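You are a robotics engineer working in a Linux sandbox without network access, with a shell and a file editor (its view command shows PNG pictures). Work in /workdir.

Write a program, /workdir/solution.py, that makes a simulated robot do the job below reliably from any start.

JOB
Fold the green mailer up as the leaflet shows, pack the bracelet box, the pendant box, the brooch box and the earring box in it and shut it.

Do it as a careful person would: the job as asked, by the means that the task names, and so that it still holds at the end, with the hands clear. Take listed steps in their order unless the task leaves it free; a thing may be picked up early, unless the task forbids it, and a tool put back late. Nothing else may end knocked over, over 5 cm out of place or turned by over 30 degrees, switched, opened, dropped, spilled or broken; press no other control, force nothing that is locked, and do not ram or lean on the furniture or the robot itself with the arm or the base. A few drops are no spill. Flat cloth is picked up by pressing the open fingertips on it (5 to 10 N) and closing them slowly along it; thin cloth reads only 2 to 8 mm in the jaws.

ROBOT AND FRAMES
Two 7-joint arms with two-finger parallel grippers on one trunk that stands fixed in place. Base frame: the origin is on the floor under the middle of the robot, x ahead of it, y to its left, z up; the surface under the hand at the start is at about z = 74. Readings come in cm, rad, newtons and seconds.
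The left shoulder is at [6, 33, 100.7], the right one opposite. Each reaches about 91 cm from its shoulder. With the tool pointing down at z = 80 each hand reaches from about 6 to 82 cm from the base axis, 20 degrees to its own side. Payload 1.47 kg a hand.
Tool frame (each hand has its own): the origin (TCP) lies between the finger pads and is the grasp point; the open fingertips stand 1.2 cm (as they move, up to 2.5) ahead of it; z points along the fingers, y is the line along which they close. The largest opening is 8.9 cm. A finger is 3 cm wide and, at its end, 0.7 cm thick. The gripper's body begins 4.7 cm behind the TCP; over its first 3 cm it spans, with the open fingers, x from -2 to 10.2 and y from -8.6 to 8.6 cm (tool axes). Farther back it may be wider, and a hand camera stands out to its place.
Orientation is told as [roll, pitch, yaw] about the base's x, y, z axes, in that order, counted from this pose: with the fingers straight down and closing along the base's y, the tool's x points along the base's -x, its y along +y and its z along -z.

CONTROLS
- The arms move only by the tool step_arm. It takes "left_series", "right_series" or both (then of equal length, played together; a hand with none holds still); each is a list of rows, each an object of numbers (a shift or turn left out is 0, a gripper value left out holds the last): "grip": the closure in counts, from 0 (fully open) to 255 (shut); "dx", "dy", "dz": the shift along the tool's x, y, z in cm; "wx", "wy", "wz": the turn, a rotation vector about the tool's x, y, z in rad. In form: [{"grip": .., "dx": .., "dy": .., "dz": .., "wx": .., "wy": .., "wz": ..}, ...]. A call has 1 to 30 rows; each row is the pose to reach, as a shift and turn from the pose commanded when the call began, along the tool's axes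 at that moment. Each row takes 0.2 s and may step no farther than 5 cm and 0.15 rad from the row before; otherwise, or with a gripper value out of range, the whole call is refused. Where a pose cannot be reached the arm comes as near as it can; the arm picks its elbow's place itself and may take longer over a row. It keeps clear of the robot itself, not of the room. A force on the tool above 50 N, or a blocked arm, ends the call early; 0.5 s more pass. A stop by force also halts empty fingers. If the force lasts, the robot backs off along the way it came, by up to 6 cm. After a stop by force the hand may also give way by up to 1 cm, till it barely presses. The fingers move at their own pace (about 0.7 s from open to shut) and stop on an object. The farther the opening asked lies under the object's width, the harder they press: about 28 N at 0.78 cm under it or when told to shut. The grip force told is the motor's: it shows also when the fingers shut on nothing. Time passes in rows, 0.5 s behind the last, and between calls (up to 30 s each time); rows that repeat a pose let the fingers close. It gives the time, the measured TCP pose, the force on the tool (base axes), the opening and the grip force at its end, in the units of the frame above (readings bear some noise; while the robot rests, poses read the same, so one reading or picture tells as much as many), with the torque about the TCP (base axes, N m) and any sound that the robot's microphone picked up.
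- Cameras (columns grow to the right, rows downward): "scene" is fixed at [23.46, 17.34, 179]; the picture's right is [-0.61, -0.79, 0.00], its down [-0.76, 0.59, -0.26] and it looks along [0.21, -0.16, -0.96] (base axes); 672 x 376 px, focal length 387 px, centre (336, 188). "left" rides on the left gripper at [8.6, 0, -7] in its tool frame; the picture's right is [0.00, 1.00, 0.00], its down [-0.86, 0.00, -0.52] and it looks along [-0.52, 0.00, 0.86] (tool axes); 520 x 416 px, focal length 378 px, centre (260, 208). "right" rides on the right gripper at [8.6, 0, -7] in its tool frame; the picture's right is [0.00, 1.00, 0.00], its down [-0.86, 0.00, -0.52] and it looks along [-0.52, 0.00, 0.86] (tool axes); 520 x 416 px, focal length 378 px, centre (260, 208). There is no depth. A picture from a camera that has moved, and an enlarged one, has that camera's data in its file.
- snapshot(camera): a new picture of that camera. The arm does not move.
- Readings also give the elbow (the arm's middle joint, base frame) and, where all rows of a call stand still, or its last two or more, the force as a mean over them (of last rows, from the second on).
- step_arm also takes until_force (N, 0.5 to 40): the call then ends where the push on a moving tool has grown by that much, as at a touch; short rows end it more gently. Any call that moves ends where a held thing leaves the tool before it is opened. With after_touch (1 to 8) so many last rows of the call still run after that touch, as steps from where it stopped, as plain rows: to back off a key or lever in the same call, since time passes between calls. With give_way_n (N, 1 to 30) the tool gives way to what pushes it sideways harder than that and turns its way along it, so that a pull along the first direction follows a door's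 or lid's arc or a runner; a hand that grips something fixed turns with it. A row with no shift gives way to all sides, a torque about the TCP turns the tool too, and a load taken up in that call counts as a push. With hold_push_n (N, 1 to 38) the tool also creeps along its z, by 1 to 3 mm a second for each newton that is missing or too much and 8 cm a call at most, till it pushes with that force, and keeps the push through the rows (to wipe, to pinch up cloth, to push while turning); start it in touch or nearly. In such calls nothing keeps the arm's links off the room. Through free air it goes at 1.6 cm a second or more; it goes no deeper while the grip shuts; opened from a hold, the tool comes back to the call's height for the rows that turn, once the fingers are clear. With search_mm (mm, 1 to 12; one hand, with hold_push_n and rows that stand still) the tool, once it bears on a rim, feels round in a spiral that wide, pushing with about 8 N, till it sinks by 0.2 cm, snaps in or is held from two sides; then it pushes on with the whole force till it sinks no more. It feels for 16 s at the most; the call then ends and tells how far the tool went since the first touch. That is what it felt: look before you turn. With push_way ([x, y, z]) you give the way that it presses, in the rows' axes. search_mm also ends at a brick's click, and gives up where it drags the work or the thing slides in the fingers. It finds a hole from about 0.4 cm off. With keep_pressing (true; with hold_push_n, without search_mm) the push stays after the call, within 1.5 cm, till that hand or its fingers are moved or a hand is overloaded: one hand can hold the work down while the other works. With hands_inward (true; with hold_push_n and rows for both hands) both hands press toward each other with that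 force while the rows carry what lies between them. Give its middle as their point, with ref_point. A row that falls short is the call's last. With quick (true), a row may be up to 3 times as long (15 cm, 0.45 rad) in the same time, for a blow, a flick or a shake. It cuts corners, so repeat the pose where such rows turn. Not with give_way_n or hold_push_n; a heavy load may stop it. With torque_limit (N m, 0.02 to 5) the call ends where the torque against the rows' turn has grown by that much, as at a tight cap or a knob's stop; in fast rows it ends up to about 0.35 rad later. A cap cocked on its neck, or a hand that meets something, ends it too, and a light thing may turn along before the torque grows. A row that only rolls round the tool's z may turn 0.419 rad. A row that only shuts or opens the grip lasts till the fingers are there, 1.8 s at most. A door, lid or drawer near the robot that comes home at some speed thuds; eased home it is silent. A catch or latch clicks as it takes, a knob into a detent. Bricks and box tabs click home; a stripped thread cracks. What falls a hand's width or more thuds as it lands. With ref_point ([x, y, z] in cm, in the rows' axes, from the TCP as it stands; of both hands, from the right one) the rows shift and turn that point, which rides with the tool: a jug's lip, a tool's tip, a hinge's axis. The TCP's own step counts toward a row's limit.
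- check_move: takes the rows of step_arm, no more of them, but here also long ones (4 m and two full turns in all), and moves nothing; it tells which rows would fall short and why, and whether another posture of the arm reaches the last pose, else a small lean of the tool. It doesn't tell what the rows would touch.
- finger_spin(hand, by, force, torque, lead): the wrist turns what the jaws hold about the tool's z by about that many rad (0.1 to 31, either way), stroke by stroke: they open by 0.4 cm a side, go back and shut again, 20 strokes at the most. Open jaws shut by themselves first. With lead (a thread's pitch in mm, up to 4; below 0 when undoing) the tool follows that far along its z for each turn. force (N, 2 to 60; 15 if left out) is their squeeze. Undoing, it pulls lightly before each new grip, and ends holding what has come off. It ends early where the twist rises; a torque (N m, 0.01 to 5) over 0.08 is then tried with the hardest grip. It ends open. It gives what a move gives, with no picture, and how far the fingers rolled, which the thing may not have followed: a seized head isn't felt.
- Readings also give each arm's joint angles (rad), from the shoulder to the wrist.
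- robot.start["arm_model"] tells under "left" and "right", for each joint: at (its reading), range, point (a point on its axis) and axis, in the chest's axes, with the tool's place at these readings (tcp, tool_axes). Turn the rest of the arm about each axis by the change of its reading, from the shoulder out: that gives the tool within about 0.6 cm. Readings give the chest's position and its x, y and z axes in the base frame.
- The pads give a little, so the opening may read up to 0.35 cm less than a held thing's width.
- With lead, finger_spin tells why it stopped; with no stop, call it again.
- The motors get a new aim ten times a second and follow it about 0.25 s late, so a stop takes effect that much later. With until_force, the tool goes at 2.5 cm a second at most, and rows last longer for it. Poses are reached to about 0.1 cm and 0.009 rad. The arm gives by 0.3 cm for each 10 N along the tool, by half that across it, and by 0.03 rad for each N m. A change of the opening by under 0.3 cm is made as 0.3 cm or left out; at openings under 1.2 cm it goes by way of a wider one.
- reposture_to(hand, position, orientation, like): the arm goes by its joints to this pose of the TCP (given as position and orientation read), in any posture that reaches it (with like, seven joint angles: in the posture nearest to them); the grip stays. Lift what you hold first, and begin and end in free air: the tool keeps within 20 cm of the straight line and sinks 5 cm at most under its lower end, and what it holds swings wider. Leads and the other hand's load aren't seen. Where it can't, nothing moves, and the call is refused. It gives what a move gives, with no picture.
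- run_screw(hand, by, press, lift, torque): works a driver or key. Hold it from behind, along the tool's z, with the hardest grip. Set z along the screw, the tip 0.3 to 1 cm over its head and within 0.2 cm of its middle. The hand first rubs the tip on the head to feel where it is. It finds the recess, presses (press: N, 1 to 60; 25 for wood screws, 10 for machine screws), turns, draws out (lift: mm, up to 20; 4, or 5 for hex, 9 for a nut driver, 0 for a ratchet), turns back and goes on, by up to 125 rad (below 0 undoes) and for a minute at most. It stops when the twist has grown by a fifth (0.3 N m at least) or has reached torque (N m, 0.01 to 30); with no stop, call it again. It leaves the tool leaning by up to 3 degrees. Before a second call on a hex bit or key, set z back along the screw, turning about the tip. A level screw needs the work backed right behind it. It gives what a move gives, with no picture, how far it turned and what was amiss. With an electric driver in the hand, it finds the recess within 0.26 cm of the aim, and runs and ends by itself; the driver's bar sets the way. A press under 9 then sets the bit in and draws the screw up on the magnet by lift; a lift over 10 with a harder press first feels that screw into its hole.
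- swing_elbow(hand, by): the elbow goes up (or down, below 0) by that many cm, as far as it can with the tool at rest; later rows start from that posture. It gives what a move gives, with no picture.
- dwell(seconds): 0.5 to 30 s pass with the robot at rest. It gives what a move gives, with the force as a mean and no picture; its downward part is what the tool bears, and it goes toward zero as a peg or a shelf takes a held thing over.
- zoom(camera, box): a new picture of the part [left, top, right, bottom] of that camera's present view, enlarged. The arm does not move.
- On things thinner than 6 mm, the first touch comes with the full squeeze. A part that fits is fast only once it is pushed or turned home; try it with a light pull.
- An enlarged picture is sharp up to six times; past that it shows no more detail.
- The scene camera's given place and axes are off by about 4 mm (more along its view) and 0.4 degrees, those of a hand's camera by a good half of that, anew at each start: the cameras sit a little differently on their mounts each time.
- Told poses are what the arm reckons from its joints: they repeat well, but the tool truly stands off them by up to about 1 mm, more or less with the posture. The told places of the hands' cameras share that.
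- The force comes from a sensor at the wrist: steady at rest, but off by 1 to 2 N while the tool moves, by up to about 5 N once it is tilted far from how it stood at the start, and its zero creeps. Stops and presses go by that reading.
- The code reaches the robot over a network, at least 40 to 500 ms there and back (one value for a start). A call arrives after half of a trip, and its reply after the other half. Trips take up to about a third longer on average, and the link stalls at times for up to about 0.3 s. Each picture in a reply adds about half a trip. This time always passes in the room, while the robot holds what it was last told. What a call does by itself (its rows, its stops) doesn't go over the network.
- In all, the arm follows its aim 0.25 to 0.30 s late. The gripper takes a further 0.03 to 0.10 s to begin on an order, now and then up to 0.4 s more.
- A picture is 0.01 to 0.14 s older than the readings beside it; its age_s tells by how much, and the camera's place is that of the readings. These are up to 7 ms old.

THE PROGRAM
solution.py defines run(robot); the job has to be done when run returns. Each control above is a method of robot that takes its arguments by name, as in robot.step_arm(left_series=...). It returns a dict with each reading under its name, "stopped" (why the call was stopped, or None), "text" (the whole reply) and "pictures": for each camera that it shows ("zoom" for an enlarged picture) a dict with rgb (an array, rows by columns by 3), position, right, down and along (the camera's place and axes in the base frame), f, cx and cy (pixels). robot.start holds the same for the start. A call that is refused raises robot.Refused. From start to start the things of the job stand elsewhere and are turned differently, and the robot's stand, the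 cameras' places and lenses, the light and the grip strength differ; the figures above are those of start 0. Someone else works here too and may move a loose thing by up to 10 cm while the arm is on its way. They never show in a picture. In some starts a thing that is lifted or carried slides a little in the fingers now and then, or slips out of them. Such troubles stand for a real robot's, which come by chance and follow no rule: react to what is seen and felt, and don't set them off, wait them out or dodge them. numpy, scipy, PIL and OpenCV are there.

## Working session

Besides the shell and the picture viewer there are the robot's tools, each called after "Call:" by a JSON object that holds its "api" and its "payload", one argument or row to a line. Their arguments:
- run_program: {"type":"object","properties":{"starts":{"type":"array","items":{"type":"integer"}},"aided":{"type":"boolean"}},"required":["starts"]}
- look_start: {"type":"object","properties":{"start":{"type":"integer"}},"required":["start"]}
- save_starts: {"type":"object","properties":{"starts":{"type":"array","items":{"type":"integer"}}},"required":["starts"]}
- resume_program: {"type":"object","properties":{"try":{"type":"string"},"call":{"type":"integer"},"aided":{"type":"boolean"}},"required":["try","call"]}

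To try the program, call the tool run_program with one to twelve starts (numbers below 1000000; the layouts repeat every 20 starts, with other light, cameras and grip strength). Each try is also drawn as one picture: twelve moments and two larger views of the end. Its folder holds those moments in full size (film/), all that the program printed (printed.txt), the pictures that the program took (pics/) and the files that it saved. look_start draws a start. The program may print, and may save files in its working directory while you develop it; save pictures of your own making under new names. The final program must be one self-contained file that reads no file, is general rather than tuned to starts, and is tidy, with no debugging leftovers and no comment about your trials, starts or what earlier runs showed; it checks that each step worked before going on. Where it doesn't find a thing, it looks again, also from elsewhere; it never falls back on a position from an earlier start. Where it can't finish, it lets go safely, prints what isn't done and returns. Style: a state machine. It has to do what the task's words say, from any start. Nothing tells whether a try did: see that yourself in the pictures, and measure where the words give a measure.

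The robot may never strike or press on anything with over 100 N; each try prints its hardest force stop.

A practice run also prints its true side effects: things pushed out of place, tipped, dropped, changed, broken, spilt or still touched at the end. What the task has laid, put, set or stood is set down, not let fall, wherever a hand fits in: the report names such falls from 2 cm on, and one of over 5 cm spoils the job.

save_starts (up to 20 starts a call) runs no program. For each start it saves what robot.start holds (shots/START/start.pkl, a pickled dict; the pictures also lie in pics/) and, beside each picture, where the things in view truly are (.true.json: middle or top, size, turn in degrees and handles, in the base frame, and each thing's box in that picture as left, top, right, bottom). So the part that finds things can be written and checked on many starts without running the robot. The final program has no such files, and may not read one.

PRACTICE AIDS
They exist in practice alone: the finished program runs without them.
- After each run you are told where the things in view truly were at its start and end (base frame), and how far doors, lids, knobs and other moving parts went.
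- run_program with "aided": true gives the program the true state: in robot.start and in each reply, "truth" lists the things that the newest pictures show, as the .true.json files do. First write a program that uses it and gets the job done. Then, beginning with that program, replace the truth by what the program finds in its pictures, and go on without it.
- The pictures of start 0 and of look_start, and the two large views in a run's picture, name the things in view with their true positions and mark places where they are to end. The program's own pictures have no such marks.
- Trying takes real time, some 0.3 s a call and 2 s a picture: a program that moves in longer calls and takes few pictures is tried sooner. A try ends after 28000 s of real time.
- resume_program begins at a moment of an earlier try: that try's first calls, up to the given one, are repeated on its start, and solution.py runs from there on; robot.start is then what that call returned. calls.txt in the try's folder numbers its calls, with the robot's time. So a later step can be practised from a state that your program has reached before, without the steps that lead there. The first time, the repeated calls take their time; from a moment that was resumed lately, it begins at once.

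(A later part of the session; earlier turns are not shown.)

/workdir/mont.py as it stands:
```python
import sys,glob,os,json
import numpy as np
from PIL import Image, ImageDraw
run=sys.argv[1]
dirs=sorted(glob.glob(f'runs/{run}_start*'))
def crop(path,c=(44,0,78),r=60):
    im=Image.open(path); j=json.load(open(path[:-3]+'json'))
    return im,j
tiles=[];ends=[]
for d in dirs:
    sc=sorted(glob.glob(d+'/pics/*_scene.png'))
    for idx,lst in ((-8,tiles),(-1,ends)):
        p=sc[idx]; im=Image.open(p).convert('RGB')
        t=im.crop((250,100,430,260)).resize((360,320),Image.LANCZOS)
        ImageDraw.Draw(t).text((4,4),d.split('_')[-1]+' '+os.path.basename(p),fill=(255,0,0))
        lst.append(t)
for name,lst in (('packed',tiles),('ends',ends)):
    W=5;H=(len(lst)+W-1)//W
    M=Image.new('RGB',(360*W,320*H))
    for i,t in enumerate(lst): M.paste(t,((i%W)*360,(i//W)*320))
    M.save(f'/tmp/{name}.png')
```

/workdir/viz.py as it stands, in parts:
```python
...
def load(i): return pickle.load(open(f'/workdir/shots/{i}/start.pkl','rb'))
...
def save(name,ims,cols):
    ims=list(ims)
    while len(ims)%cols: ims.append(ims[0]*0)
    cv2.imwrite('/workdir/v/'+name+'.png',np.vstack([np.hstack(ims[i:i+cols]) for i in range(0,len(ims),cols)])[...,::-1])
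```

Call:
{"api": "run_program", "payload": {
  "starts": [161,162,163,164,165,166,167,168,169,170]
}}

```text
start 161: the program ran to its end; ended at 1140 s after 535 calls; force stops 0; side effects: none; picture: runs/128_start161/film.png
truly, at the start (base frame, cm): green mailer middle [36.1, 9.5, 74.1], turned -128.0 degrees; bracelet box middle [41.1, 40.5, 74.8], turned 122.0 degrees; green mailer inside top [36.5, 9.3, 74.3], turned -128.0 degrees; pendant box middle [37.0, -15.2, 74.8], turned -74.0 degrees; brooch box middle [60.1, -19.7, 74.8], turned -24.0 degrees; earring box middle [57.7, 34.8, 74.8], turned 77.0 degrees; green mailer right lid wing middle [42.8, -9.6, 74.1], turned to 0.0 degrees (shut 90.0, open 0.0); green mailer right back ear middle [35.3, -5.1, 74.1], turned to 0.0 degrees (shut 90.0, open 0.0); green mailer lid middle [49.5, -1.0, 74.1], turned to -0.0 degrees (shut 90.0, open 0.0); green mailer tuck flap middle [55.8, -6.1, 74.1], turned to -0.0 degrees (shut 90.0, open 0.0); green mailer back wall middle [42.9, 4.2, 74.1], turned to -0.0 degrees (shut 90.0, open 0.0); green mailer right outer wall middle [28.2, -0.5, 74.1], turned to -0.0 degrees (shut 90.0, open 0.0); green mailer right wall top middle [26.2, -3.1, 74.1], turned to 0.0 degrees (shut 90.0, open 0.0); green mailer right inner wall middle [24.2, -5.6, 74.1], turned to 0.0 degrees (shut 90.0, open 0.0); green mailer left lid wing middle [56.3, 7.4, 74.1], turned to 0.0 degrees (shut 90.0, open 0.0); green mailer left front ear middle [36.9, 24.2, 74.1], turned to -0.0 degrees (shut 90.0, open 0.0)
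truly, at the end (base frame, cm): green mailer left wall top middle [44.3, 9.6, 80.0], turned to 90.6 degrees (shut 90.0, open 0.0); green mailer right wall top middle [44.5, -9.4, 80.1], turned to 89.8 degrees (shut 90.0, open 0.0); ring box lid middle [36.5, -39.5, 74.8], turned -97.0 degrees; gold box neck middle [53.0, -40.0, 75.7], turned -84.0 degrees; green mailer left outer wall middle [44.3, 10.0, 77.1], turned to 89.5 degrees (shut 90.0, open 0.0); green mailer right outer wall middle [44.5, -9.7, 77.1], turned to 89.5 degrees (shut 90.0, open 0.0); green mailer left lid wing middle [44.4, 8.9, 77.7], turned to 89.0 degrees (shut 90.0, open 0.0); green mailer left inner wall middle [44.3, 9.3, 77.1], turned to 88.7 degrees (shut 90.0, open 0.0); green mailer right lid wing middle [44.5, -8.6, 77.6], turned to 89.0 degrees (shut 90.0, open 0.0); green mailer right inner wall middle [44.5, -9.0, 77.2], turned to 89.5 degrees (shut 90.0, open 0.0); green mailer lid middle [44.4, 0.1, 79.8], turned to 91.2 degrees (shut 90.0, open 0.0); ring box base middle [43.0, -55.0, 75.0], turned -90.0 degrees; green mailer front wall middle [38.7, 0.1, 77.1], turned to 89.2 degrees (shut 90.0, open 0.0); green mailer tuck flap middle [39.0, 0.1, 77.0], turned to 88.4 degrees (shut 90.0, open 0.0); green mailer back wall middle [50.0, 0.2, 77.1], turned to 91.2 degrees (shut 90.0, open 0.0); mailer leaflet middle [78.9, 14.6, 87.3], turned -86.0 degrees
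truly, parts that move: green mailer right lid wing turns from 90 (shut) to 0 (open) degrees: 0 at the start, 0 to 170.6 on the way, 89 at the end; green mailer right back ear turns from 90 (shut) to 0 (open) degrees: 0 at the start, -36.1 to 145.7 on the way, 89.5 at the end; green mailer lid turns from 90 (shut) to 0 (open) degrees: -0 at the start, -9.1 to 91.2 on the way, 91.2 at the end; green mailer tuck flap turns from 90 (shut) to 0 (open) degrees: -0 at the start, -0 to 138.2 on the way, 88.4 at the end; green mailer back wall turns from 90 (shut) to 0 (open) degrees: -0 at the start, -0 to 151.3 on the way, 91.2 at the end; green mailer right outer wall turns from 90 (shut) to 0 (open) degrees: -0 at the start, -0 to 90.5 on the way, 89.5 at the end; green mailer right wall top turns from 90 (shut) to 0 (open) degrees: 0 at the start, -0.5 to 99 on the way, 89.8 at the end; green mailer right inner wall turns from 90 (shut) to 0 (open) degrees: 0 at the start, 0 to 108.5 on the way, 89.5 at the end
Trying to pack the boxes: the bracelet box is no longer under the hand.

start 162: the program ran to its end; ended at 965 s after 461 calls; force stops 0; side effects: none; picture: runs/128_start162/film.png
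truly, at the start (base frame, cm): green mailer middle [34.1, -12.5, 74.1], turned -68.0 degrees; bracelet box middle [67.2, 14.8, 74.8], turned 159.0 degrees; green mailer inside top [34.5, -12.3, 74.3], turned -68.0 degrees; pendant box middle [45.2, -45.1, 74.8], turned 163.0 degrees; brooch box middle [65.0, -22.7, 74.8], turned -111.0 degrees; earring box middle [56.4, 17.7, 74.8], turned -19.0 degrees; green mailer right outer wall middle [38.8, -24.4, 74.1], turned to -0.0 degrees (shut 90.0, open 0.0); green mailer right wall top middle [40.0, -27.4, 74.1], turned to 0.0 degrees (shut 90.0, open 0.0); green mailer right inner wall middle [41.2, -30.4, 74.1], turned to 0.0 degrees (shut 90.0, open 0.0); green mailer right back ear middle [46.4, -20.5, 74.1], turned to 0.0 degrees (shut 90.0, open 0.0); green mailer right front ear middle [30.6, -26.7, 74.1], turned to -0.0 degrees (shut 90.0, open 0.0); green mailer left back ear middle [37.6, 1.8, 74.1], turned to 0.0 degrees (shut 90.0, open 0.0); green mailer left lid wing middle [46.0, 3.9, 74.1], turned to 0.0 degrees (shut 90.0, open 0.0); green mailer back wall middle [42.1, -9.3, 74.1], turned to -0.0 degrees (shut 90.0, open 0.0); green mailer left inner wall middle [27.0, 5.5, 74.1], turned to 0.0 degrees (shut 90.0, open 0.0); green mailer left wall top middle [28.2, 2.5, 74.1], turned to 0.0 degrees (shut 90.0, open 0.0)
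truly, at the end (base frame, cm): green mailer right wall top middle [44.3, -13.0, 80.0], turned to 91.4 degrees (shut 90.0, open 0.0); green mailer right outer wall middle [44.3, -13.3, 77.1], turned to 89.5 degrees (shut 90.0, open 0.0); green mailer right lid wing middle [44.3, -12.2, 77.6], turned to 89.0 degrees (shut 90.0, open 0.0); green mailer right inner wall middle [44.3, -12.6, 77.1], turned to 87.9 degrees (shut 90.0, open 0.0); green mailer left wall top middle [44.2, 6.1, 80.1], turned to 87.3 degrees (shut 90.0, open 0.0); green mailer left outer wall middle [44.2, 6.4, 77.1], turned to 89.5 degrees (shut 90.0, open 0.0); green mailer lid middle [44.2, -3.5, 79.8], turned to 91.2 degrees (shut 90.0, open 0.0); green mailer left lid wing middle [44.2, 5.3, 77.7], turned to 89.0 degrees (shut 90.0, open 0.0); green mailer left inner wall middle [44.2, 5.7, 77.2], turned to 92.0 degrees (shut 90.0, open 0.0); green mailer front wall middle [38.5, -3.5, 77.1], turned to 89.2 degrees (shut 90.0, open 0.0); green mailer tuck flap middle [38.8, -3.5, 77.0], turned to 88.4 degrees (shut 90.0, open 0.0); green mailer back wall middle [49.8, -3.4, 77.1], turned to 91.2 degrees (shut 90.0, open 0.0); ring box lid middle [36.5, -59.5, 74.8], turned -97.0 degrees; gold box neck middle [53.0, -60.0, 75.7], turned -84.0 degrees
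truly, parts that move: green mailer right outer wall turns from 90 (shut) to 0 (open) degrees: -0 at the start, -0 to 90.4 on the way, 89.5 at the end; green mailer right wall top turns from 90 (shut) to 0 (open) degrees: 0 at the start, -0.5 to 99 on the way, 91.4 at the end; green mailer right inner wall turns from 90 (shut) to 0 (open) degrees: 0 at the start, 0 to 109.4 on the way, 87.9 at the end; green mailer right back ear turns from 90 (shut) to 0 (open) degrees: 0 at the start, -36.2 to 143.6 on the way, 89.5 at the end; green mailer right front ear turns from 90 (shut) to 0 (open) degrees: -0 at the start, -31.3 to 150.1 on the way, 89.5 at the end; green mailer left back ear turns from 90 (shut) to 0 (open) degrees: 0 at the start, -36.2 to 146.3 on the way, 89.5 at the end; green mailer left lid wing turns from 90 (shut) to 0 (open) degrees: 0 at the start, 0 to 170.3 on the way, 89 at the end; green mailer back wall turns from 90 (shut) to 0 (open) degrees: -0 at the start, -0 to 151.4 on the way, 91.2 at the end

start 163: the program ran to its end; ended at 1008 s after 516 calls; force stops 0; side effects: none; picture: runs/128_start163/film.png
truly, at the start (base frame, cm): green mailer middle [35.1, -8.5, 74.1], turned -88.0 degrees; bracelet box middle [56.9, 22.5, 74.8], turned 169.0 degrees; green mailer inside top [35.5, -8.5, 74.3], turned -88.0 degrees; pendant box middle [26.7, -38.7, 74.8], turned 5.0 degrees; brooch box middle [45.8, -32.0, 74.8], turned 108.0 degrees; earring box middle [29.1, 17.2, 74.8], turned -61.0 degrees; green mailer left back ear middle [43.2, 3.7, 74.1], turned to 0.0 degrees (shut 90.0, open 0.0); green mailer left lid wing middle [51.9, 2.8, 74.1], turned to 0.0 degrees (shut 90.0, open 0.0); green mailer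 left inner wall middle [34.5, 10.8, 74.1], turned to 0.0 degrees (shut 90.0, open 0.0); green mailer left wall top middle [34.6, 7.6, 74.1], turned to 0.0 degrees (shut 90.0, open 0.0); green mailer left outer wall middle [34.7, 4.3, 74.1], turned to -0.0 degrees (shut 90.0, open 0.0); green mailer back wall middle [43.7, -8.3, 74.1], turned to -0.0 degrees (shut 90.0, open 0.0); green mailer lid middle [52.1, -8.1, 74.1], turned to -0.0 degrees (shut 90.0, open 0.0); green mailer left front ear middle [26.3, 3.2, 74.1], turned to -0.0 degrees (shut 90.0, open 0.0); green mailer right inner wall middle [35.6, -27.8, 74.1], turned to 0.0 degrees (shut 90.0, open 0.0); green mailer right wall top middle [35.5, -24.6, 74.1], turned to 0.0 degrees (shut 90.0, open 0.0)
truly, at the end (base frame, cm): green mailer right wall top middle [44.4, -12.4, 80.1], turned to 89.9 degrees (shut 90.0, open 0.0); green mailer right outer wall middle [44.4, -12.8, 77.1], turned to 89.5 degrees (shut 90.0, open 0.0); green mailer right lid wing middle [44.5, -11.7, 77.6], turned to 89.0 degrees (shut 90.0, open 0.0); green mailer right inner wall middle [44.4, -12.1, 77.2], turned to 89.4 degrees (shut 90.0, open 0.0); green mailer left wall top middle [44.4, 6.6, 80.1], turned to 87.3 degrees (shut 90.0, open 0.0); green mailer left outer wall middle [44.4, 6.9, 77.1], turned to 89.5 degrees (shut 90.0, open 0.0); green mailer left lid wing middle [44.5, 5.8, 77.7], turned to 89.0 degrees (shut 90.0, open 0.0); green mailer left inner wall middle [44.4, 6.2, 77.2], turned to 92.0 degrees (shut 90.0, open 0.0); green mailer lid middle [44.5, -2.9, 79.8], turned to 91.2 degrees (shut 90.0, open 0.0); green mailer front wall middle [38.7, -2.9, 77.1], turned to 89.2 degrees (shut 90.0,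 open 0.0); green mailer tuck flap middle [39.0, -2.9, 77.0], turned to 88.4 degrees (shut 90.0, open 0.0); green mailer back wall middle [50.0, -2.9, 77.1], turned to 91.2 degrees (shut 90.0, open 0.0); mailer leaflet middle [74.1, -14.1, 87.3], turned -99.0 degrees; gold box neck middle [48.0, -60.0, 75.7], turned -84.0 degrees; ring box lid middle [31.5, -59.5, 74.8], turned -97.0 degrees
truly, parts that move: green mailer left back ear turns from 90 (shut) to 0 (open) degrees: 0 at the start, -33.2 to 144.1 on the way, 89.5 at the end; green mailer left lid wing turns from 90 (shut) to 0 (open) degrees: 0 at the start, 0 to 170.3 on the way, 89 at the end; green mailer left inner wall turns from 90 (shut) to 0 (open) degrees: 0 at the start, 0 to 109.1 on the way, 92 at the end; green mailer left wall top turns from 90 (shut) to 0 (open) degrees: 0 at the start, 0 to 98.4 on the way, 87.3 at the end; green mailer left outer wall turns from 90 (shut) to 0 (open) degrees: -0 at the start, -0 to 90.5 on the way, 89.5 at the end; green mailer back wall turns from 90 (shut) to 0 (open) degrees: -0 at the start, -0 to 150.6 on the way, 91.2 at the end; green mailer lid turns from 90 (shut) to 0 (open) degrees: -0 at the start, -9.3 to 91.2 on the way, 91.2 at the end; green mailer left front ear turns from 90 (shut) to 0 (open) degrees: -0 at the start, -27.6 to 149.1 on the way, 89.5 at the end

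start 164: the program ran to its end; ended at 1137 s after 526 calls; force stops 0; side effects: none; picture: runs/128_start164/film.png
truly, at the start (base frame, cm): green mailer middle [31.3, -7.6, 74.1], turned -98.0 degrees; bracelet box middle [55.4, 17.9, 74.8], turned -92.0 degrees; green mailer inside top [31.7, -7.6, 74.3], turned -98.0 degrees; pendant box middle [39.9, -31.6, 74.8], turned -60.0 degrees; brooch box middle [49.7, -42.8, 74.8], turned -119.0 degrees; earring box middle [41.6, 22.4, 74.8], turned 85.0 degrees; green mailer left lid wing middle [49.8, 0.8, 74.1], turned to 0.0 degrees (shut 90.0, open 0.0); green mailer left back ear middle [41.3, 3.1, 74.1], turned to 0.0 degrees (shut 90.0, open 0.0); gold box neck middle [48.0, -55.0, 75.7], turned -84.0 degrees; green mailer left inner wall middle [34.0, 11.5, 74.1], turned to 0.0 degrees (shut 90.0, open 0.0); green mailer right lid wing middle [46.7, -20.7, 74.1], turned to 0.0 degrees (shut 90.0, open 0.0); green mailer left wall top middle [33.5, 8.3, 74.1], turned to 0.0 degrees (shut 90.0, open 0.0); green mailer left outer wall middle [33.1, 5.1, 74.1], turned to -0.0 degrees (shut 90.0, open 0.0); green mailer lid middle [48.2, -10.0, 74.1], turned to -0.0 degrees (shut 90.0, open 0.0); green mailer right back ear middle [38.0, -20.6, 74.1], turned to 0.0 degrees (shut 90.0, open 0.0); green mailer back wall middle [39.8, -8.8, 74.1], turned to -0.0 degrees (shut 90.0, open 0.0)
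truly, at the end (base frame, cm): green mailer right wall top middle [44.3, -10.1, 80.0], turned to 90.8 degrees (shut 90.0, open 0.0); green mailer left wall top middle [44.0, 9.0, 80.1], turned to 86.6 degrees (shut 90.0, open 0.0); green mailer right outer wall middle [44.4, -10.4, 77.1], turned to 89.5 degrees (shut 90.0, open 0.0); green mailer right lid wing middle [44.4, -9.3, 77.6], turned to 89.0 degrees (shut 90.0, open 0.0); green mailer right inner wall middle [44.3, -9.7, 77.1], turned to 88.5 degrees (shut 90.0, open 0.0); green mailer left outer wall middle [44.0, 9.3, 77.1], turned to 89.5 degrees (shut 90.0, open 0.0); green mailer left lid wing middle [44.1, 8.2, 77.7], turned to 89.0 degrees (shut 90.0, open 0.0); green mailer left inner wall middle [44.0, 8.6, 77.2], turned to 92.7 degrees (shut 90.0, open 0.0); green mailer lid middle [44.2, -0.5, 79.8], turned to 91.2 degrees (shut 90.0, open 0.0); green mailer front wall middle [38.5, -0.6, 77.1], turned to 89.2 degrees (shut 90.0, open 0.0); green mailer tuck flap middle [38.8, -0.6, 77.0], turned to 88.4 degrees (shut 90.0, open 0.0); ring box lid middle [31.5, -54.5, 74.8], turned -97.0 degrees; green mailer back wall middle [49.8, -0.4, 77.1], turned to 91.2 degrees (shut 90.0, open 0.0); mailer leaflet middle [76.0, -10.5, 87.3], turned -85.0 degrees
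truly, parts that move: green mailer left lid wing turns from 90 (shut) to 0 (open) degrees: 0 at the start, 0 to 167.5 on the way, 89 at the end; green mailer left back ear turns from 90 (shut) to 0 (open) degrees: 0 at the start, -37.1 to 143.8 on the way, 89.5 at the end; green mailer left inner wall turns from 90 (shut) to 0 (open) degrees: 0 at the start, 0 to 108.7 on the way, 92.7 at the end; green mailer right lid wing turns from 90 (shut) to 0 (open) degrees: 0 at the start, 0 to 168.8 on the way, 89 at the end; green mailer left wall top turns from 90 (shut) to 0 (open) degrees: 0 at the start, 0 to 98.3 on the way, 86.6 at the end; green mailer left outer wall turns from 90 (shut) to 0 (open) degrees: -0 at the start, -0 to 90.5 on the way, 89.5 at the end; green mailer lid turns from 90 (shut) to 0 (open) degrees: -0 at the start, -8.8 to 91.2 on the way, 91.2 at the end; green mailer right back ear turns from 90 (shut) to 0 (open) degrees: 0 at the start, -37.1 to 144.8 on the way, 89.5 at the end

start 165: the program ran to its end; ended at 1075 s after 506 calls; force stops 0; side effects: none; picture: runs/128_start165/film.png
truly, at the start (base frame, cm): green mailer middle [42.2, -2.5, 74.1], turned -78.0 degrees; bracelet box middle [49.5, 31.2, 74.8], turned -60.0 degrees; green mailer inside top [42.6, -2.5, 74.3], turned -78.0 degrees; pendant box middle [56.6, -24.4, 74.8], turned 57.0 degrees; brooch box middle [47.0, -36.0, 74.8], turned 129.0 degrees; earring box middle [62.6, 21.2, 74.8], turned -123.0 degrees; green mailer left inner wall middle [38.2, 16.4, 74.1], turned to 0.0 degrees (shut 90.0, open 0.0); green mailer left wall top middle [38.8, 13.2, 74.1], turned to 0.0 degrees (shut 90.0, open 0.0); green mailer left outer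 wall middle [39.5, 10.0, 74.1], turned to -0.0 degrees (shut 90.0, open 0.0); green mailer left back ear middle [48.0, 11.0, 74.1], turned to 0.0 degrees (shut 90.0, open 0.0); green mailer left lid wing middle [56.7, 11.7, 74.1], turned to 0.0 degrees (shut 90.0, open 0.0); green mailer left front ear middle [31.4, 7.4, 74.1], turned to -0.0 degrees (shut 90.0, open 0.0); green mailer right wall top middle [45.5, -18.3, 74.1], turned to 0.0 degrees (shut 90.0, open 0.0); green mailer right inner wall middle [46.2, -21.4, 74.1], turned to 0.0 degrees (shut 90.0, open 0.0); green mailer right outer wall middle [44.8, -15.1, 74.1], turned to -0.0 degrees (shut 90.0, open 0.0); green mailer right front ear middle [36.4, -16.0, 74.1], turned to -0.0 degrees (shut 90.0, open 0.0)
truly, at the end (base frame, cm): green mailer left wall top middle [44.6, 9.7, 80.1], turned to 86.2 degrees (shut 90.0, open 0.0); green mailer right wall top middle [44.3, -9.4, 80.1], turned to 87.4 degrees (shut 90.0, open 0.0); green mailer left outer wall middle [44.6, 10.0, 77.1], turned to 89.5 degrees (shut 90.0, open 0.0); green mailer right outer wall middle [44.3, -9.7, 77.1], turned to 89.5 degrees (shut 90.0, open 0.0); green mailer left lid wing middle [44.6, 8.9, 77.7], turned to 89.0 degrees (shut 90.0, open 0.0); green mailer left inner wall middle [44.6, 9.3, 77.2], turned to 93.1 degrees (shut 90.0, open 0.0); green mailer right lid wing middle [44.4, -8.6, 77.6], turned to 89.0 degrees (shut 90.0, open 0.0); green mailer right inner wall middle [44.3, -9.0, 77.2], turned to 91.9 degrees (shut 90.0, open 0.0); green mailer lid middle [44.5, 0.1, 79.8], turned to 91.1 degrees (shut 90.0, open 0.0); ring box lid middle [41.5, -54.5, 74.8], turned -97.0 degrees; green mailer front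 wall middle [38.8, 0.2, 77.1], turned to 89.1 degrees (shut 90.0, open 0.0); green mailer tuck flap middle [39.1, 0.2, 77.0], turned to 88.5 degrees (shut 90.0, open 0.0); green mailer back wall middle [50.0, 0.1, 77.1], turned to 91.3 degrees (shut 90.0, open 0.0)
truly, parts that move: green mailer left inner wall turns from 90 (shut) to 0 (open) degrees: 0 at the start, 0 to 109.2 on the way, 93.1 at the end; green mailer left wall top turns from 90 (shut) to 0 (open) degrees: 0 at the start, 0 to 98.1 on the way, 86.2 at the end; green mailer left outer wall turns from 90 (shut) to 0 (open) degrees: -0 at the start, -0.3 to 90.5 on the way, 89.5 at the end; green mailer left back ear turns from 90 (shut) to 0 (open) degrees: 0 at the start, -36.3 to 145.2 on the way, 89.5 at the end; green mailer left lid wing turns from 90 (shut) to 0 (open) degrees: 0 at the start, 0 to 168.2 on the way, 89 at the end; green mailer left front ear turns from 90 (shut) to 0 (open) degrees: -0 at the start, -31.4 to 152.8 on the way, 89.5 at the end; green mailer right wall top turns from 90 (shut) to 0 (open) degrees: 0 at the start, -0.4 to 99.1 on the way, 87.4 at the end; green mailer right inner wall turns from 90 (shut) to 0 (open) degrees: 0 at the start, 0 to 109.2 on the way, 91.9 at the end
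Trying to clear the room for folding: the brooch box is no longer under the hand.

start 166: the program ran to its end; ended at 1070 s after 521 calls; force stops 0; side effects: none; picture: runs/128_start166/film.png
truly, at the start (base frame, cm): green mailer middle [39.0, 2.3, 74.1], turned -92.0 degrees; bracelet box middle [52.2, 25.2, 74.8], turned -113.0 degrees; green mailer inside top [39.4, 2.3, 74.3], turned -92.0 degrees; pendant box middle [38.7, -37.1, 74.8], turned 85.0 degrees; brooch box middle [57.8, -30.3, 74.8], turned -21.0 degrees; earring box middle [28.7, 32.6, 74.8], turned 171.0 degrees; green mailer right wall top middle [38.5, -13.8, 74.1], turned to 0.0 degrees (shut 90.0, open 0.0); green mailer right inner wall middle [38.4, -17.0, 74.1], turned to 0.0 degrees (shut 90.0, open 0.0); green mailer right back ear middle [47.1, -9.9, 74.1], turned to 0.0 degrees (shut 90.0, open 0.0); green mailer right outer wall middle [38.6, -10.5, 74.1], turned to -0.0 degrees (shut 90.0, open 0.0); green mailer right lid wing middle [55.8, -9.1, 74.1], turned to 0.0 degrees (shut 90.0, open 0.0); green mailer right front ear middle [30.2, -9.4, 74.1], turned to -0.0 degrees (shut 90.0, open 0.0); green mailer back wall middle [47.6, 2.0, 74.1], turned to -0.0 degrees (shut 90.0, open 0.0); green mailer lid middle [56.0, 1.8, 74.1], turned to -0.0 degrees (shut 90.0, open 0.0); green mailer left wall top middle [39.5, 18.4, 74.1], turned to 0.0 degrees (shut 90.0, open 0.0); green mailer left inner wall middle [39.6, 21.6, 74.1], turned to 0.0 degrees (shut 90.0, open 0.0)
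truly, at the end (base frame, cm): green mailer left wall top middle [44.4, 9.8, 80.1], turned to 86.7 degrees (shut 90.0, open 0.0); green mailer right wall top middle [44.6, -9.3, 80.1], turned to 88.5 degrees (shut 90.0, open 0.0); green mailer left outer wall middle [44.4, 10.1, 77.1], turned to 89.5 degrees (shut 90.0, open 0.0); green mailer left lid wing middle [44.5, 9.0, 77.7], turned to 89.0 degrees (shut 90.0, open 0.0); green mailer right outer wall middle [44.6, -9.6, 77.1], turned to 89.5 degrees (shut 90.0, open 0.0); green mailer left inner wall middle [44.4, 9.4, 77.2], turned to 92.6 degrees (shut 90.0, open 0.0); green mailer right lid wing middle [44.6, -8.5, 77.6], turned to 89.0 degrees (shut 90.0, open 0.0); green mailer right inner wall middle [44.6, -8.9, 77.2], turned to 90.8 degrees (shut 90.0, open 0.0); ring box lid middle [36.5, -49.5, 74.8], turned -97.0 degrees; green mailer lid middle [44.5, 0.3, 79.8], turned to 91.2 degrees (shut 90.0, open 0.0); green mailer front wall middle [38.8, 0.2, 77.1], turned to 89.2 degrees (shut 90.0, open 0.0); green mailer tuck flap middle [39.1, 0.2, 77.0], turned to 88.4 degrees (shut 90.0, open 0.0); green mailer back wall middle [50.1, 0.3, 77.1], turned to 91.2 degrees (shut 90.0, open 0.0)
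truly, parts that move: green mailer right wall top turns from 90 (shut) to 0 (open) degrees: 0 at the start, -0.4 to 99.1 on the way, 88.5 at the end; green mailer right inner wall turns from 90 (shut) to 0 (open) degrees: 0 at the start, 0 to 108.2 on the way, 90.8 at the end; green mailer right back ear turns from 90 (shut) to 0 (open) degrees: 0 at the start, -28.8 to 142.6 on the way, 89.5 at the end; green mailer right outer wall turns from 90 (shut) to 0 (open) degrees: -0 at the start, -0 to 90.5 on the way, 89.5 at the end; green mailer right lid wing turns from 90 (shut) to 0 (open) degrees: 0 at the start, 0 to 168.4 on the way, 89 at the end; green mailer right front ear turns from 90 (shut) to 0 (open) degrees: -0 at the start, -28 to 153.2 on the way, 89.5 at the end; green mailer back wall turns from 90 (shut) to 0 (open) degrees: -0 at the start, -0 to 149.4 on the way, 91.2 at the end; green mailer lid turns from 90 (shut) to 0 (open) degrees: -0 at the start, -8.6 to 91.2 on the way, 91.2 at the end
Trying to pack the boxes: the bracelet box is no longer under the hand.

start 167: the program ran to its end; ended at 1133 s after 542 calls; force stops 0; side effects: none; picture: runs/128_start167/film.png
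truly, at the start (base frame, cm): green mailer middle [37.6, -14.8, 74.1], turned -77.0 degrees; bracelet box middle [50.0, 9.9, 74.8], turned 168.0 degrees; green mailer inside top [38.0, -14.7, 74.3], turned -77.0 degrees; pendant box middle [60.6, -28.2, 74.8], turned -170.0 degrees; brooch box middle [54.7, -43.4, 74.8], turned 172.0 degrees; earring box middle [55.5, 22.5, 74.8], turned -45.0 degrees; green mailer left back ear middle [43.1, -1.2, 74.1], turned to 0.0 degrees (shut 90.0, open 0.0); green mailer left lid wing middle [51.8, -0.3, 74.1], turned to 0.0 degrees (shut 90.0, open 0.0); green mailer right inner wall middle [42.1, -33.6, 74.1], turned to 0.0 degrees (shut 90.0, open 0.0); green mailer left wall top middle [33.9, 0.8, 74.1], turned to 0.0 degrees (shut 90.0, open 0.0); green mailer left inner wall middle [33.1, 4.0, 74.1], turned to 0.0 degrees (shut 90.0, open 0.0); green mailer left outer wall middle [34.6, -2.4, 74.1], turned to -0.0 degrees (shut 90.0, open 0.0); green mailer right wall top middle [41.3, -30.5, 74.1], turned to 0.0 degrees (shut 90.0, open 0.0); gold box neck middle [53.0, -55.0, 75.7], turned -84.0 degrees; green mailer right outer wall middle [40.6, -27.3, 74.1], turned to -0.0 degrees (shut 90.0, open 0.0); green mailer back wall middle [46.0, -12.8, 74.1], turned to -0.0 degrees (shut 90.0, open 0.0)
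truly, at the end (base frame, cm): green mailer left wall top middle [43.9, 9.9, 80.1], turned to 86.4 degrees (shut 90.0, open 0.0); green mailer right wall top middle [44.1, -9.1, 80.1], turned to 87.0 degrees (shut 90.0, open 0.0); green mailer left outer wall middle [43.9, 10.3, 77.1], turned to 89.5 degrees (shut 90.0, open 0.0); green mailer left lid wing middle [43.9, 9.2, 77.7], turned to 89.0 degrees (shut 90.0, open 0.0); green mailer left inner wall middle [43.9, 9.6, 77.2], turned to 92.9 degrees (shut 90.0, open 0.0); green mailer right outer wall middle [44.1, -9.4, 77.1], turned to 89.5 degrees (shut 90.0, open 0.0); green mailer right lid wing middle [44.1, -8.3, 77.6], turned to 89.0 degrees (shut 90.0, open 0.0); green mailer right inner wall middle [44.1, -8.7, 77.2], turned to 92.3 degrees (shut 90.0, open 0.0); green mailer lid middle [44.0, 0.4, 79.8], turned to 91.2 degrees (shut 90.0, open 0.0); ring box lid middle [36.5, -54.5, 74.8], turned -97.0 degrees; green mailer front wall middle [38.3, 0.4, 77.1], turned to 89.2 degrees (shut 90.0, open 0.0); green mailer tuck flap middle [38.6, 0.4, 77.0], turned to 88.4 degrees (shut 90.0, open 0.0); gold box neck middle [53.0, -55.0, 75.7], turned -84.0 degrees; green mailer back wall middle [49.6, 0.5, 77.1], turned to 91.2 degrees (shut 90.0, open 0.0)
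truly, parts that move: green mailer left back ear turns from 90 (shut) to 0 (open) degrees: 0 at the start, -35.1 to 142.9 on the way, 89.5 at the end; green mailer left lid wing turns from 90 (shut) to 0 (open) degrees: 0 at the start, 0 to 168.1 on the way, 89 at the end; green mailer right inner wall turns from 90 (shut) to 0 (open) degrees: 0 at the start, 0 to 109.1 on the way, 92.3 at the end; green mailer left wall top turns from 90 (shut) to 0 (open) degrees: 0 at the start, 0 to 98 on the way, 86.4 at the end; green mailer left inner wall turns from 90 (shut) to 0 (open) degrees: 0 at the start, 0 to 108.8 on the way, 92.9 at the end; green mailer left outer wall turns from 90 (shut) to 0 (open) degrees: -0 at the start, -0 to 90.5 on the way, 89.5 at the end; green mailer right wall top turns from 90 (shut) to 0 (open) degrees: 0 at the start, -0.4 to 98.7 on the way, 87 at the end; green mailer right outer wall turns from 90 (shut) to 0 (open) degrees: -0 at the start, -0 to 90.4 on the way, 89.5 at the end
Trying to clear the room for folding: the bracelet box is not properly in the fingers.
Trying to pack the boxes: the bracelet box is not properly in the fingers.

start 168: the program ran to its end; ended at 1102 s after 518 calls; force stops 0; side effects: none; picture: runs/128_start168/film.png
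truly, at the start (base frame, cm): green mailer middle [44.8, 7.7, 74.1], turned -101.0 degrees; bracelet box middle [62.1, 28.2, 74.8], turned -75.0 degrees; green mailer inside top [45.2, 7.6, 74.3], turned -101.0 degrees; pendant box middle [67.9, -14.1, 74.8], turned -26.0 degrees; brooch box middle [48.3, -23.1, 74.8], turned 135.0 degrees; earring box middle [70.6, 30.5, 74.8], turned -90.0 degrees; green mailer left front ear middle [38.9, 21.1, 74.1], turned to -0.0 degrees (shut 90.0, open 0.0); green mailer left outer wall middle [47.3, 20.2, 74.1], turned to -0.0 degrees (shut 90.0, open 0.0); green mailer left wall top middle [48.0, 23.5, 74.1], turned to 0.0 degrees (shut 90.0, open 0.0); green mailer left inner wall middle [48.6, 26.6, 74.1], turned to 0.0 degrees (shut 90.0, open 0.0); green mailer right wall top middle [41.6, -8.1, 74.1], turned to 0.0 degrees (shut 90.0, open 0.0); green mailer right inner wall middle [41.0, -11.3, 74.1], turned to 0.0 degrees (shut 90.0, open 0.0); green mailer right outer wall middle [42.3, -4.9, 74.1], turned to -0.0 degrees (shut 90.0, open 0.0); green mailer front wall middle [36.4, 9.4, 74.1], turned to 0.0 degrees (shut 90.0, open 0.0); green mailer right front ear middle [34.1, -2.4, 74.1], turned to -0.0 degrees (shut 90.0, open 0.0); green mailer left back ear middle [55.5, 17.8, 74.1], turned to 0.0 degrees (shut 90.0, open 0.0)
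truly, at the end (base frame, cm): ring box lid middle [46.5, -34.5, 74.8], turned -97.0 degrees; green mailer left wall top middle [44.3, 9.8, 80.1], turned to 85.9 degrees (shut 90.0, open 0.0); green mailer right wall top middle [44.6, -9.2, 80.1], turned to 89.0 degrees (shut 90.0, open 0.0); green mailer left outer wall middle [44.3, 10.2, 77.1], turned to 89.5 degrees (shut 90.0, open 0.0); green mailer left lid wing middle [44.4, 9.0, 77.7], turned to 89.0 degrees (shut 90.0, open 0.0); green mailer left inner wall middle [44.4, 9.4, 77.2], turned to 93.4 degrees (shut 90.0, open 0.0); green mailer right outer wall middle [44.6, -9.6, 77.1], turned to 89.5 degrees (shut 90.0, open 0.0); green mailer right lid wing middle [44.6, -8.4, 77.6], turned to 89.0 degrees (shut 90.0, open 0.0); green mailer right inner wall middle [44.6, -8.8, 77.2], turned to 90.3 degrees (shut 90.0, open 0.0); gold box neck middle [63.0, -35.0, 75.7], turned -84.0 degrees; green mailer lid middle [44.5, 0.3, 79.8], turned to 91.2 degrees (shut 90.0, open 0.0); ring box base middle [53.0, -50.0, 75.0], turned -90.0 degrees; green mailer front wall middle [38.8, 0.2, 77.1], turned to 89.2 degrees (shut 90.0, open 0.0); green mailer tuck flap middle [39.1, 0.2, 77.0], turned to 88.4 degrees (shut 90.0, open 0.0); green mailer back wall middle [50.0, 0.4, 77.1], turned to 91.3 degrees (shut 90.0, open 0.0)
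truly, parts that move: green mailer left front ear turns from 90 (shut) to 0 (open) degrees: -0 at the start, -28.2 to 150.9 on the way, 89.5 at the end; green mailer left outer wall turns from 90 (shut) to 0 (open) degrees: -0 at the start, -0 to 90.5 on the way, 89.5 at the end; green mailer left wall top turns from 90 (shut) to 0 (open) degrees: 0 at the start, 0 to 98.6 on the way, 85.9 at the end; green mailer left inner wall turns from 90 (shut) to 0 (open) degrees: 0 at the start, 0 to 109.1 on the way, 93.4 at the end; green mailer right wall top turns from 90 (shut) to 0 (open) degrees: 0 at the start, -0.5 to 98.9 on the way, 89 at the end; green mailer right inner wall turns from 90 (shut) to 0 (open) degrees: 0 at the start, 0 to 108.9 on the way, 90.3 at the end; green mailer right outer wall turns from 90 (shut) to 0 (open) degrees: -0 at the start, -0 to 90.4 on the way, 89.5 at the end; green mailer front wall turns from 90 (shut) to 0 (open) degrees: 0 at the start, -0.1 to 149.9 on the way, 89.2 at the end

start 169: the program ran to its end; ended at 1017 s after 490 calls; force stops 0; side effects: none; picture: runs/128_start169/film.png
truly, at the start (base frame, cm): green mailer middle [39.4, -6.5, 74.1], turned -56.0 degrees; bracelet box middle [59.6, 30.4, 74.8], turned -131.0 degrees; green mailer inside top [39.8, -6.2, 74.3], turned -56.0 degrees; pendant box middle [55.5, -34.0, 74.8], turned -71.0 degrees; brooch box middle [66.3, -17.6, 74.8], turned 83.0 degrees; earring box middle [37.7, 36.2, 74.8], turned -93.0 degrees; green mailer left lid wing middle [47.6, 12.1, 74.1], turned to 0.0 degrees (shut 90.0, open 0.0); green mailer left back ear middle [39.8, 8.2, 74.1], turned to 0.0 degrees (shut 90.0, open 0.0); green mailer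 left inner wall middle [28.7, 9.6, 74.1], turned to 0.0 degrees (shut 90.0, open 0.0); green mailer left wall top middle [30.5, 6.9, 74.1], turned to 0.0 degrees (shut 90.0, open 0.0); green mailer right front ear middle [39.0, -21.1, 74.1], turned to -0.0 degrees (shut 90.0, open 0.0); green mailer left outer wall middle [32.3, 4.2, 74.1], turned to -0.0 degrees (shut 90.0, open 0.0); green mailer right outer wall middle [46.5, -17.1, 74.1], turned to -0.0 degrees (shut 90.0, open 0.0); green mailer right wall top middle [48.4, -19.8, 74.1], turned to 0.0 degrees (shut 90.0, open 0.0); green mailer right inner wall middle [50.2, -22.5, 74.1], turned to 0.0 degrees (shut 90.0, open 0.0); green mailer lid middle [53.6, 3.0, 74.1], turned to -0.0 degrees (shut 90.0, open 0.0)
truly, at the end (base frame, cm): green mailer right wall top middle [44.0, -9.7, 80.1], turned to 88.6 degrees (shut 90.0, open 0.0); green mailer left wall top middle [44.2, 9.3, 80.1], turned to 87.3 degrees (shut 90.0, open 0.0); green mailer right outer wall middle [44.0, -10.0, 77.1], turned to 89.5 degrees (shut 90.0, open 0.0); ring box lid middle [36.5, -44.5, 74.8], turned -97.0 degrees; green mailer left outer wall middle [44.2, 9.7, 77.1], turned to 89.5 degrees (shut 90.0, open 0.0); green mailer right lid wing middle [44.0, -8.9, 77.6], turned to 89.0 degrees (shut 90.0, open 0.0); green mailer right inner wall middle [44.0, -9.3, 77.2], turned to 90.7 degrees (shut 90.0, open 0.0); green mailer left lid wing middle [44.2, 8.5, 77.7], turned to 89.0 degrees (shut 90.0, open 0.0); green mailer left inner wall middle [44.2, 8.9, 77.2], turned to 92.0 degrees (shut 90.0, open 0.0); green mailer lid middle [44.1, -0.2, 79.8], turned to 91.2 degrees (shut 90.0, open 0.0); green mailer front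 wall middle [38.4, -0.1, 77.1], turned to 89.2 degrees (shut 90.0, open 0.0); green mailer tuck flap middle [38.7, -0.1, 77.0], turned to 88.4 degrees (shut 90.0, open 0.0); green mailer back wall middle [49.7, -0.2, 77.1], turned to 91.2 degrees (shut 90.0, open 0.0)
truly, parts that move: green mailer left lid wing turns from 90 (shut) to 0 (open) degrees: 0 at the start, 0 to 170.2 on the way, 89 at the end; green mailer left back ear turns from 90 (shut) to 0 (open) degrees: 0 at the start, -36.4 to 143.2 on the way, 89.5 at the end; green mailer left inner wall turns from 90 (shut) to 0 (open) degrees: 0 at the start, 0 to 108.9 on the way, 92 at the end; green mailer left wall top turns from 90 (shut) to 0 (open) degrees: 0 at the start, 0 to 98.3 on the way, 87.3 at the end; green mailer right front ear turns from 90 (shut) to 0 (open) degrees: -0 at the start, -32.3 to 149.9 on the way, 89.5 at the end; green mailer left outer wall turns from 90 (shut) to 0 (open) degrees: -0 at the start, -0 to 90.5 on the way, 89.5 at the end; green mailer right outer wall turns from 90 (shut) to 0 (open) degrees: -0 at the start, -0 to 90.5 on the way, 89.5 at the end; green mailer right wall top turns from 90 (shut) to 0 (open) degrees: 0 at the start, -0.4 to 98.7 on the way, 88.6 at the end

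start 170: the program ran to its end; ended at 1034 s after 490 calls; force stops 0; side effects: none; picture: runs/128_start170/film.png
truly, at the start (base frame, cm): green mailer middle [36.4, 3.4, 74.1], turned -126.0 degrees; bracelet box middle [25.5, 22.7, 74.8], turned 114.0 degrees; green mailer inside top [36.7, 3.2, 74.3], turned -126.0 degrees; pendant box middle [59.0, -33.5, 74.8], turned -117.0 degrees; brooch box middle [35.9, -29.6, 74.8], turned -42.0 degrees; earring box middle [45.6, 31.2, 74.8], turned 71.0 degrees; green mailer right lid wing middle [43.8, -15.5, 74.1], turned to 0.0 degrees (shut 90.0, open 0.0); green mailer left wall top middle [45.9, 16.4, 74.1], turned to 0.0 degrees (shut 90.0, open 0.0); green mailer left outer wall middle [44.0, 13.7, 74.1], turned to -0.0 degrees (shut 90.0, open 0.0); green mailer left inner wall middle [47.8, 19.0, 74.1], turned to 0.0 degrees (shut 90.0, open 0.0); green mailer right back ear middle [36.1, -11.3, 74.1], turned to 0.0 degrees (shut 90.0, open 0.0); green mailer left front ear middle [36.7, 18.1, 74.1], turned to -0.0 degrees (shut 90.0, open 0.0); green mailer lid middle [50.2, -6.7, 74.1], turned to -0.0 degrees (shut 90.0, open 0.0); green mailer tuck flap middle [56.7, -11.5, 74.1], turned to -0.0 degrees (shut 90.0, open 0.0); green mailer left back ear middle [50.3, 8.0, 74.1], turned to 0.0 degrees (shut 90.0, open 0.0); green mailer back wall middle [43.4, -1.7, 74.1], turned to -0.0 degrees (shut 90.0, open 0.0)
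truly, at the end (base frame, cm): green mailer right wall top middle [44.4, -9.6, 80.1], turned to 89.1 degrees (shut 90.0, open 0.0); green mailer left wall top middle [44.4, 9.5, 80.1], turned to 86.2 degrees (shut 90.0, open 0.0); green mailer right outer wall middle [44.4, -9.9, 77.1], turned to 89.5 degrees (shut 90.0, open 0.0); green mailer left outer wall middle [44.4, 9.8, 77.1], turned to 89.5 degrees (shut 90.0, open 0.0); green mailer right lid wing middle [44.5, -8.8, 77.6], turned to 89.0 degrees (shut 90.0, open 0.0); green mailer left lid wing middle [44.5, 8.7, 77.7], turned to 89.0 degrees (shut 90.0, open 0.0); green mailer left inner wall middle [44.4, 9.1, 77.2], turned to 93.1 degrees (shut 90.0, open 0.0); green mailer right inner wall middle [44.4, -9.2, 77.2], turned to 90.2 degrees (shut 90.0, open 0.0); gold box neck middle [48.0, -50.0, 75.7], turned -84.0 degrees; ring box lid middle [31.5, -49.5, 74.8], turned -97.0 degrees; green mailer lid middle [44.5, -0.1, 79.8], turned to 91.1 degrees (shut 90.0, open 0.0); green mailer front wall middle [38.7, -0.1, 77.1], turned to 89.1 degrees (shut 90.0, open 0.0); green mailer tuck flap middle [39.0, -0.1, 77.0], turned to 88.5 degrees (shut 90.0, open 0.0); green mailer back wall middle [50.0, -0.1, 77.1], turned to 91.3 degrees (shut 90.0, open 0.0)
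truly, parts that move: green mailer right lid wing turns from 90 (shut) to 0 (open) degrees: 0 at the start, 0 to 168.3 on the way, 89 at the end; green mailer left wall top turns from 90 (shut) to 0 (open) degrees: 0 at the start, 0 to 97.9 on the way, 86.2 at the end; green mailer left outer wall turns from 90 (shut) to 0 (open) degrees: -0 at the start, -0 to 90.5 on the way, 89.5 at the end; green mailer left inner wall turns from 90 (shut) to 0 (open) degrees: 0 at the start, 0 to 108.8 on the way, 93.1 at the end; green mailer right back ear turns from 90 (shut) to 0 (open) degrees: 0 at the start, -38.6 to 143.7 on the way, 89.5 at the end; green mailer left front ear turns from 90 (shut) to 0 (open) degrees: -0 at the start, -30.2 to 150.2 on the way, 89.5 at the end; green mailer lid turns from 90 (shut) to 0 (open) degrees: -0 at the start, -9.3 to 91.1 on the way, 91.1 at the end; green mailer tuck flap turns from 90 (shut) to 0 (open) degrees: -0 at the start, -0 to 138.8 on the way, 88.5 at the end
```

```bash
cd /workdir; python3 mont.py 128; cmp solution.py runs/128_start161/solution.py && echo same; python3 -m pyflakes solution.py; grep -nE "open\(|pickle|truth|trace\(" solution.py
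```

```text
same
python3.13: No module named pyflakes
```

View /tmp/packed.png

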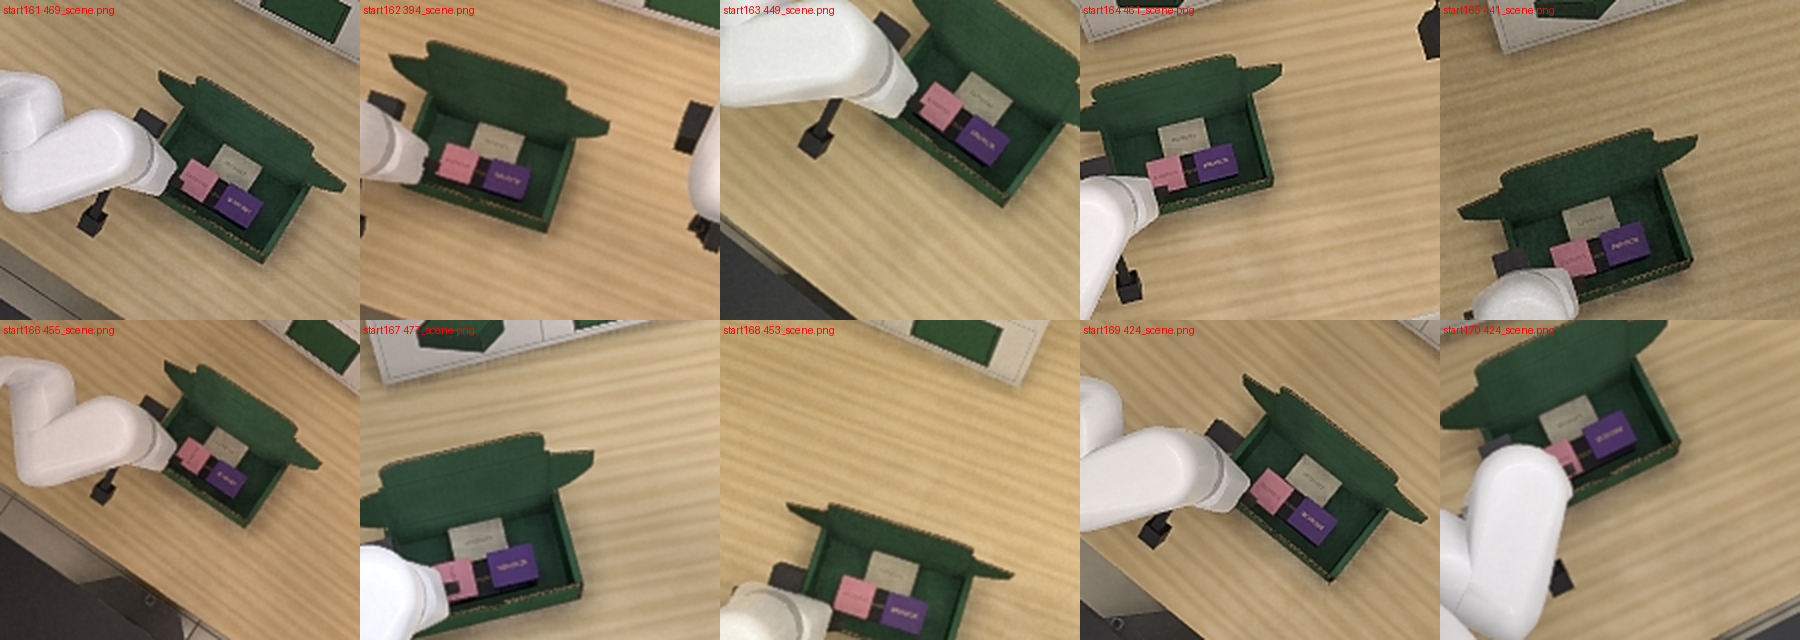

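View /tmp/ends.png

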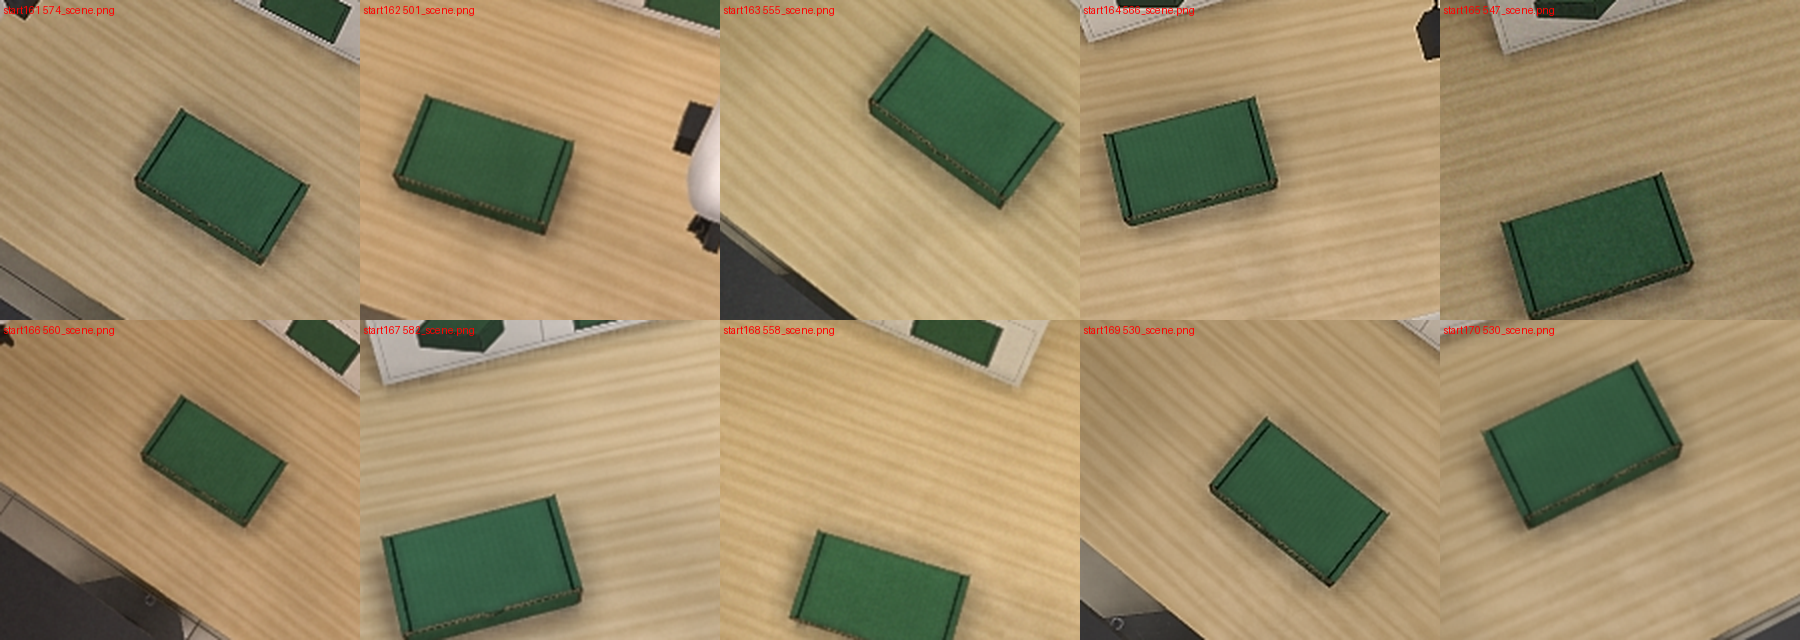

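```bash
cd /workdir && python3 - <<'E'
import glob,os,json
from PIL import Image, ImageDraw
F=[f for f in sorted(glob.glob('runs/128_start167/pics/*_left.png'))]
z={f:json.load(open(f[:-3]+'json'))['position'] for f in F}
idx=[i for i,f in enumerate(F) if z[f][2]<95]
keep=sorted({k for i in idx for k in (i,i+1) if k<len(F)})
F=[F[k] for k in keep][:28]
W=7;w,h=260,208
M=Image.new('RGB',(w*W,h*((len(F)+W-1)//W)))
for i,f in enumerate(F):
    im=Image.open(f).convert('RGB').resize((w,h)); ImageDraw.Draw(im).text((3,3),os.path.basename(f)[:3]+' %.0f %.0f %.0f'%tuple(z[f]),fill=(255,0,0)); M.paste(im,((i%W)*w,(i//W)*h))
M.save('/tmp/a.png')
E
sed -n 20,45p runs/128_start167/calls.txt | awk '{printf "%s %s %s; ",$1,$2,substr($4,1,4)}'
```

```text
20 55.7 repo; 21 57.8 step; 22 59.0 step; 23 59.2 snap; 24 61.1 step; 25 61.3 snap; 26 63.2 step; 27 65.2 step; 28 69.9 step; 29 71.1 step; 30 72.8 step; 31 75.0 step; 32 78.0 repo; 33 78.2 snap; 34 78.5 snap; 35 78.9 snap; 36 82.2 repo; 37 84.2 step; 38 85.3 step; 39 85.5 snap; 40 87.3 step; 41 87.5 snap; 42 89.4 step; 43 90.9 step; 44 93.1 step; 45 95.2 step; 
```

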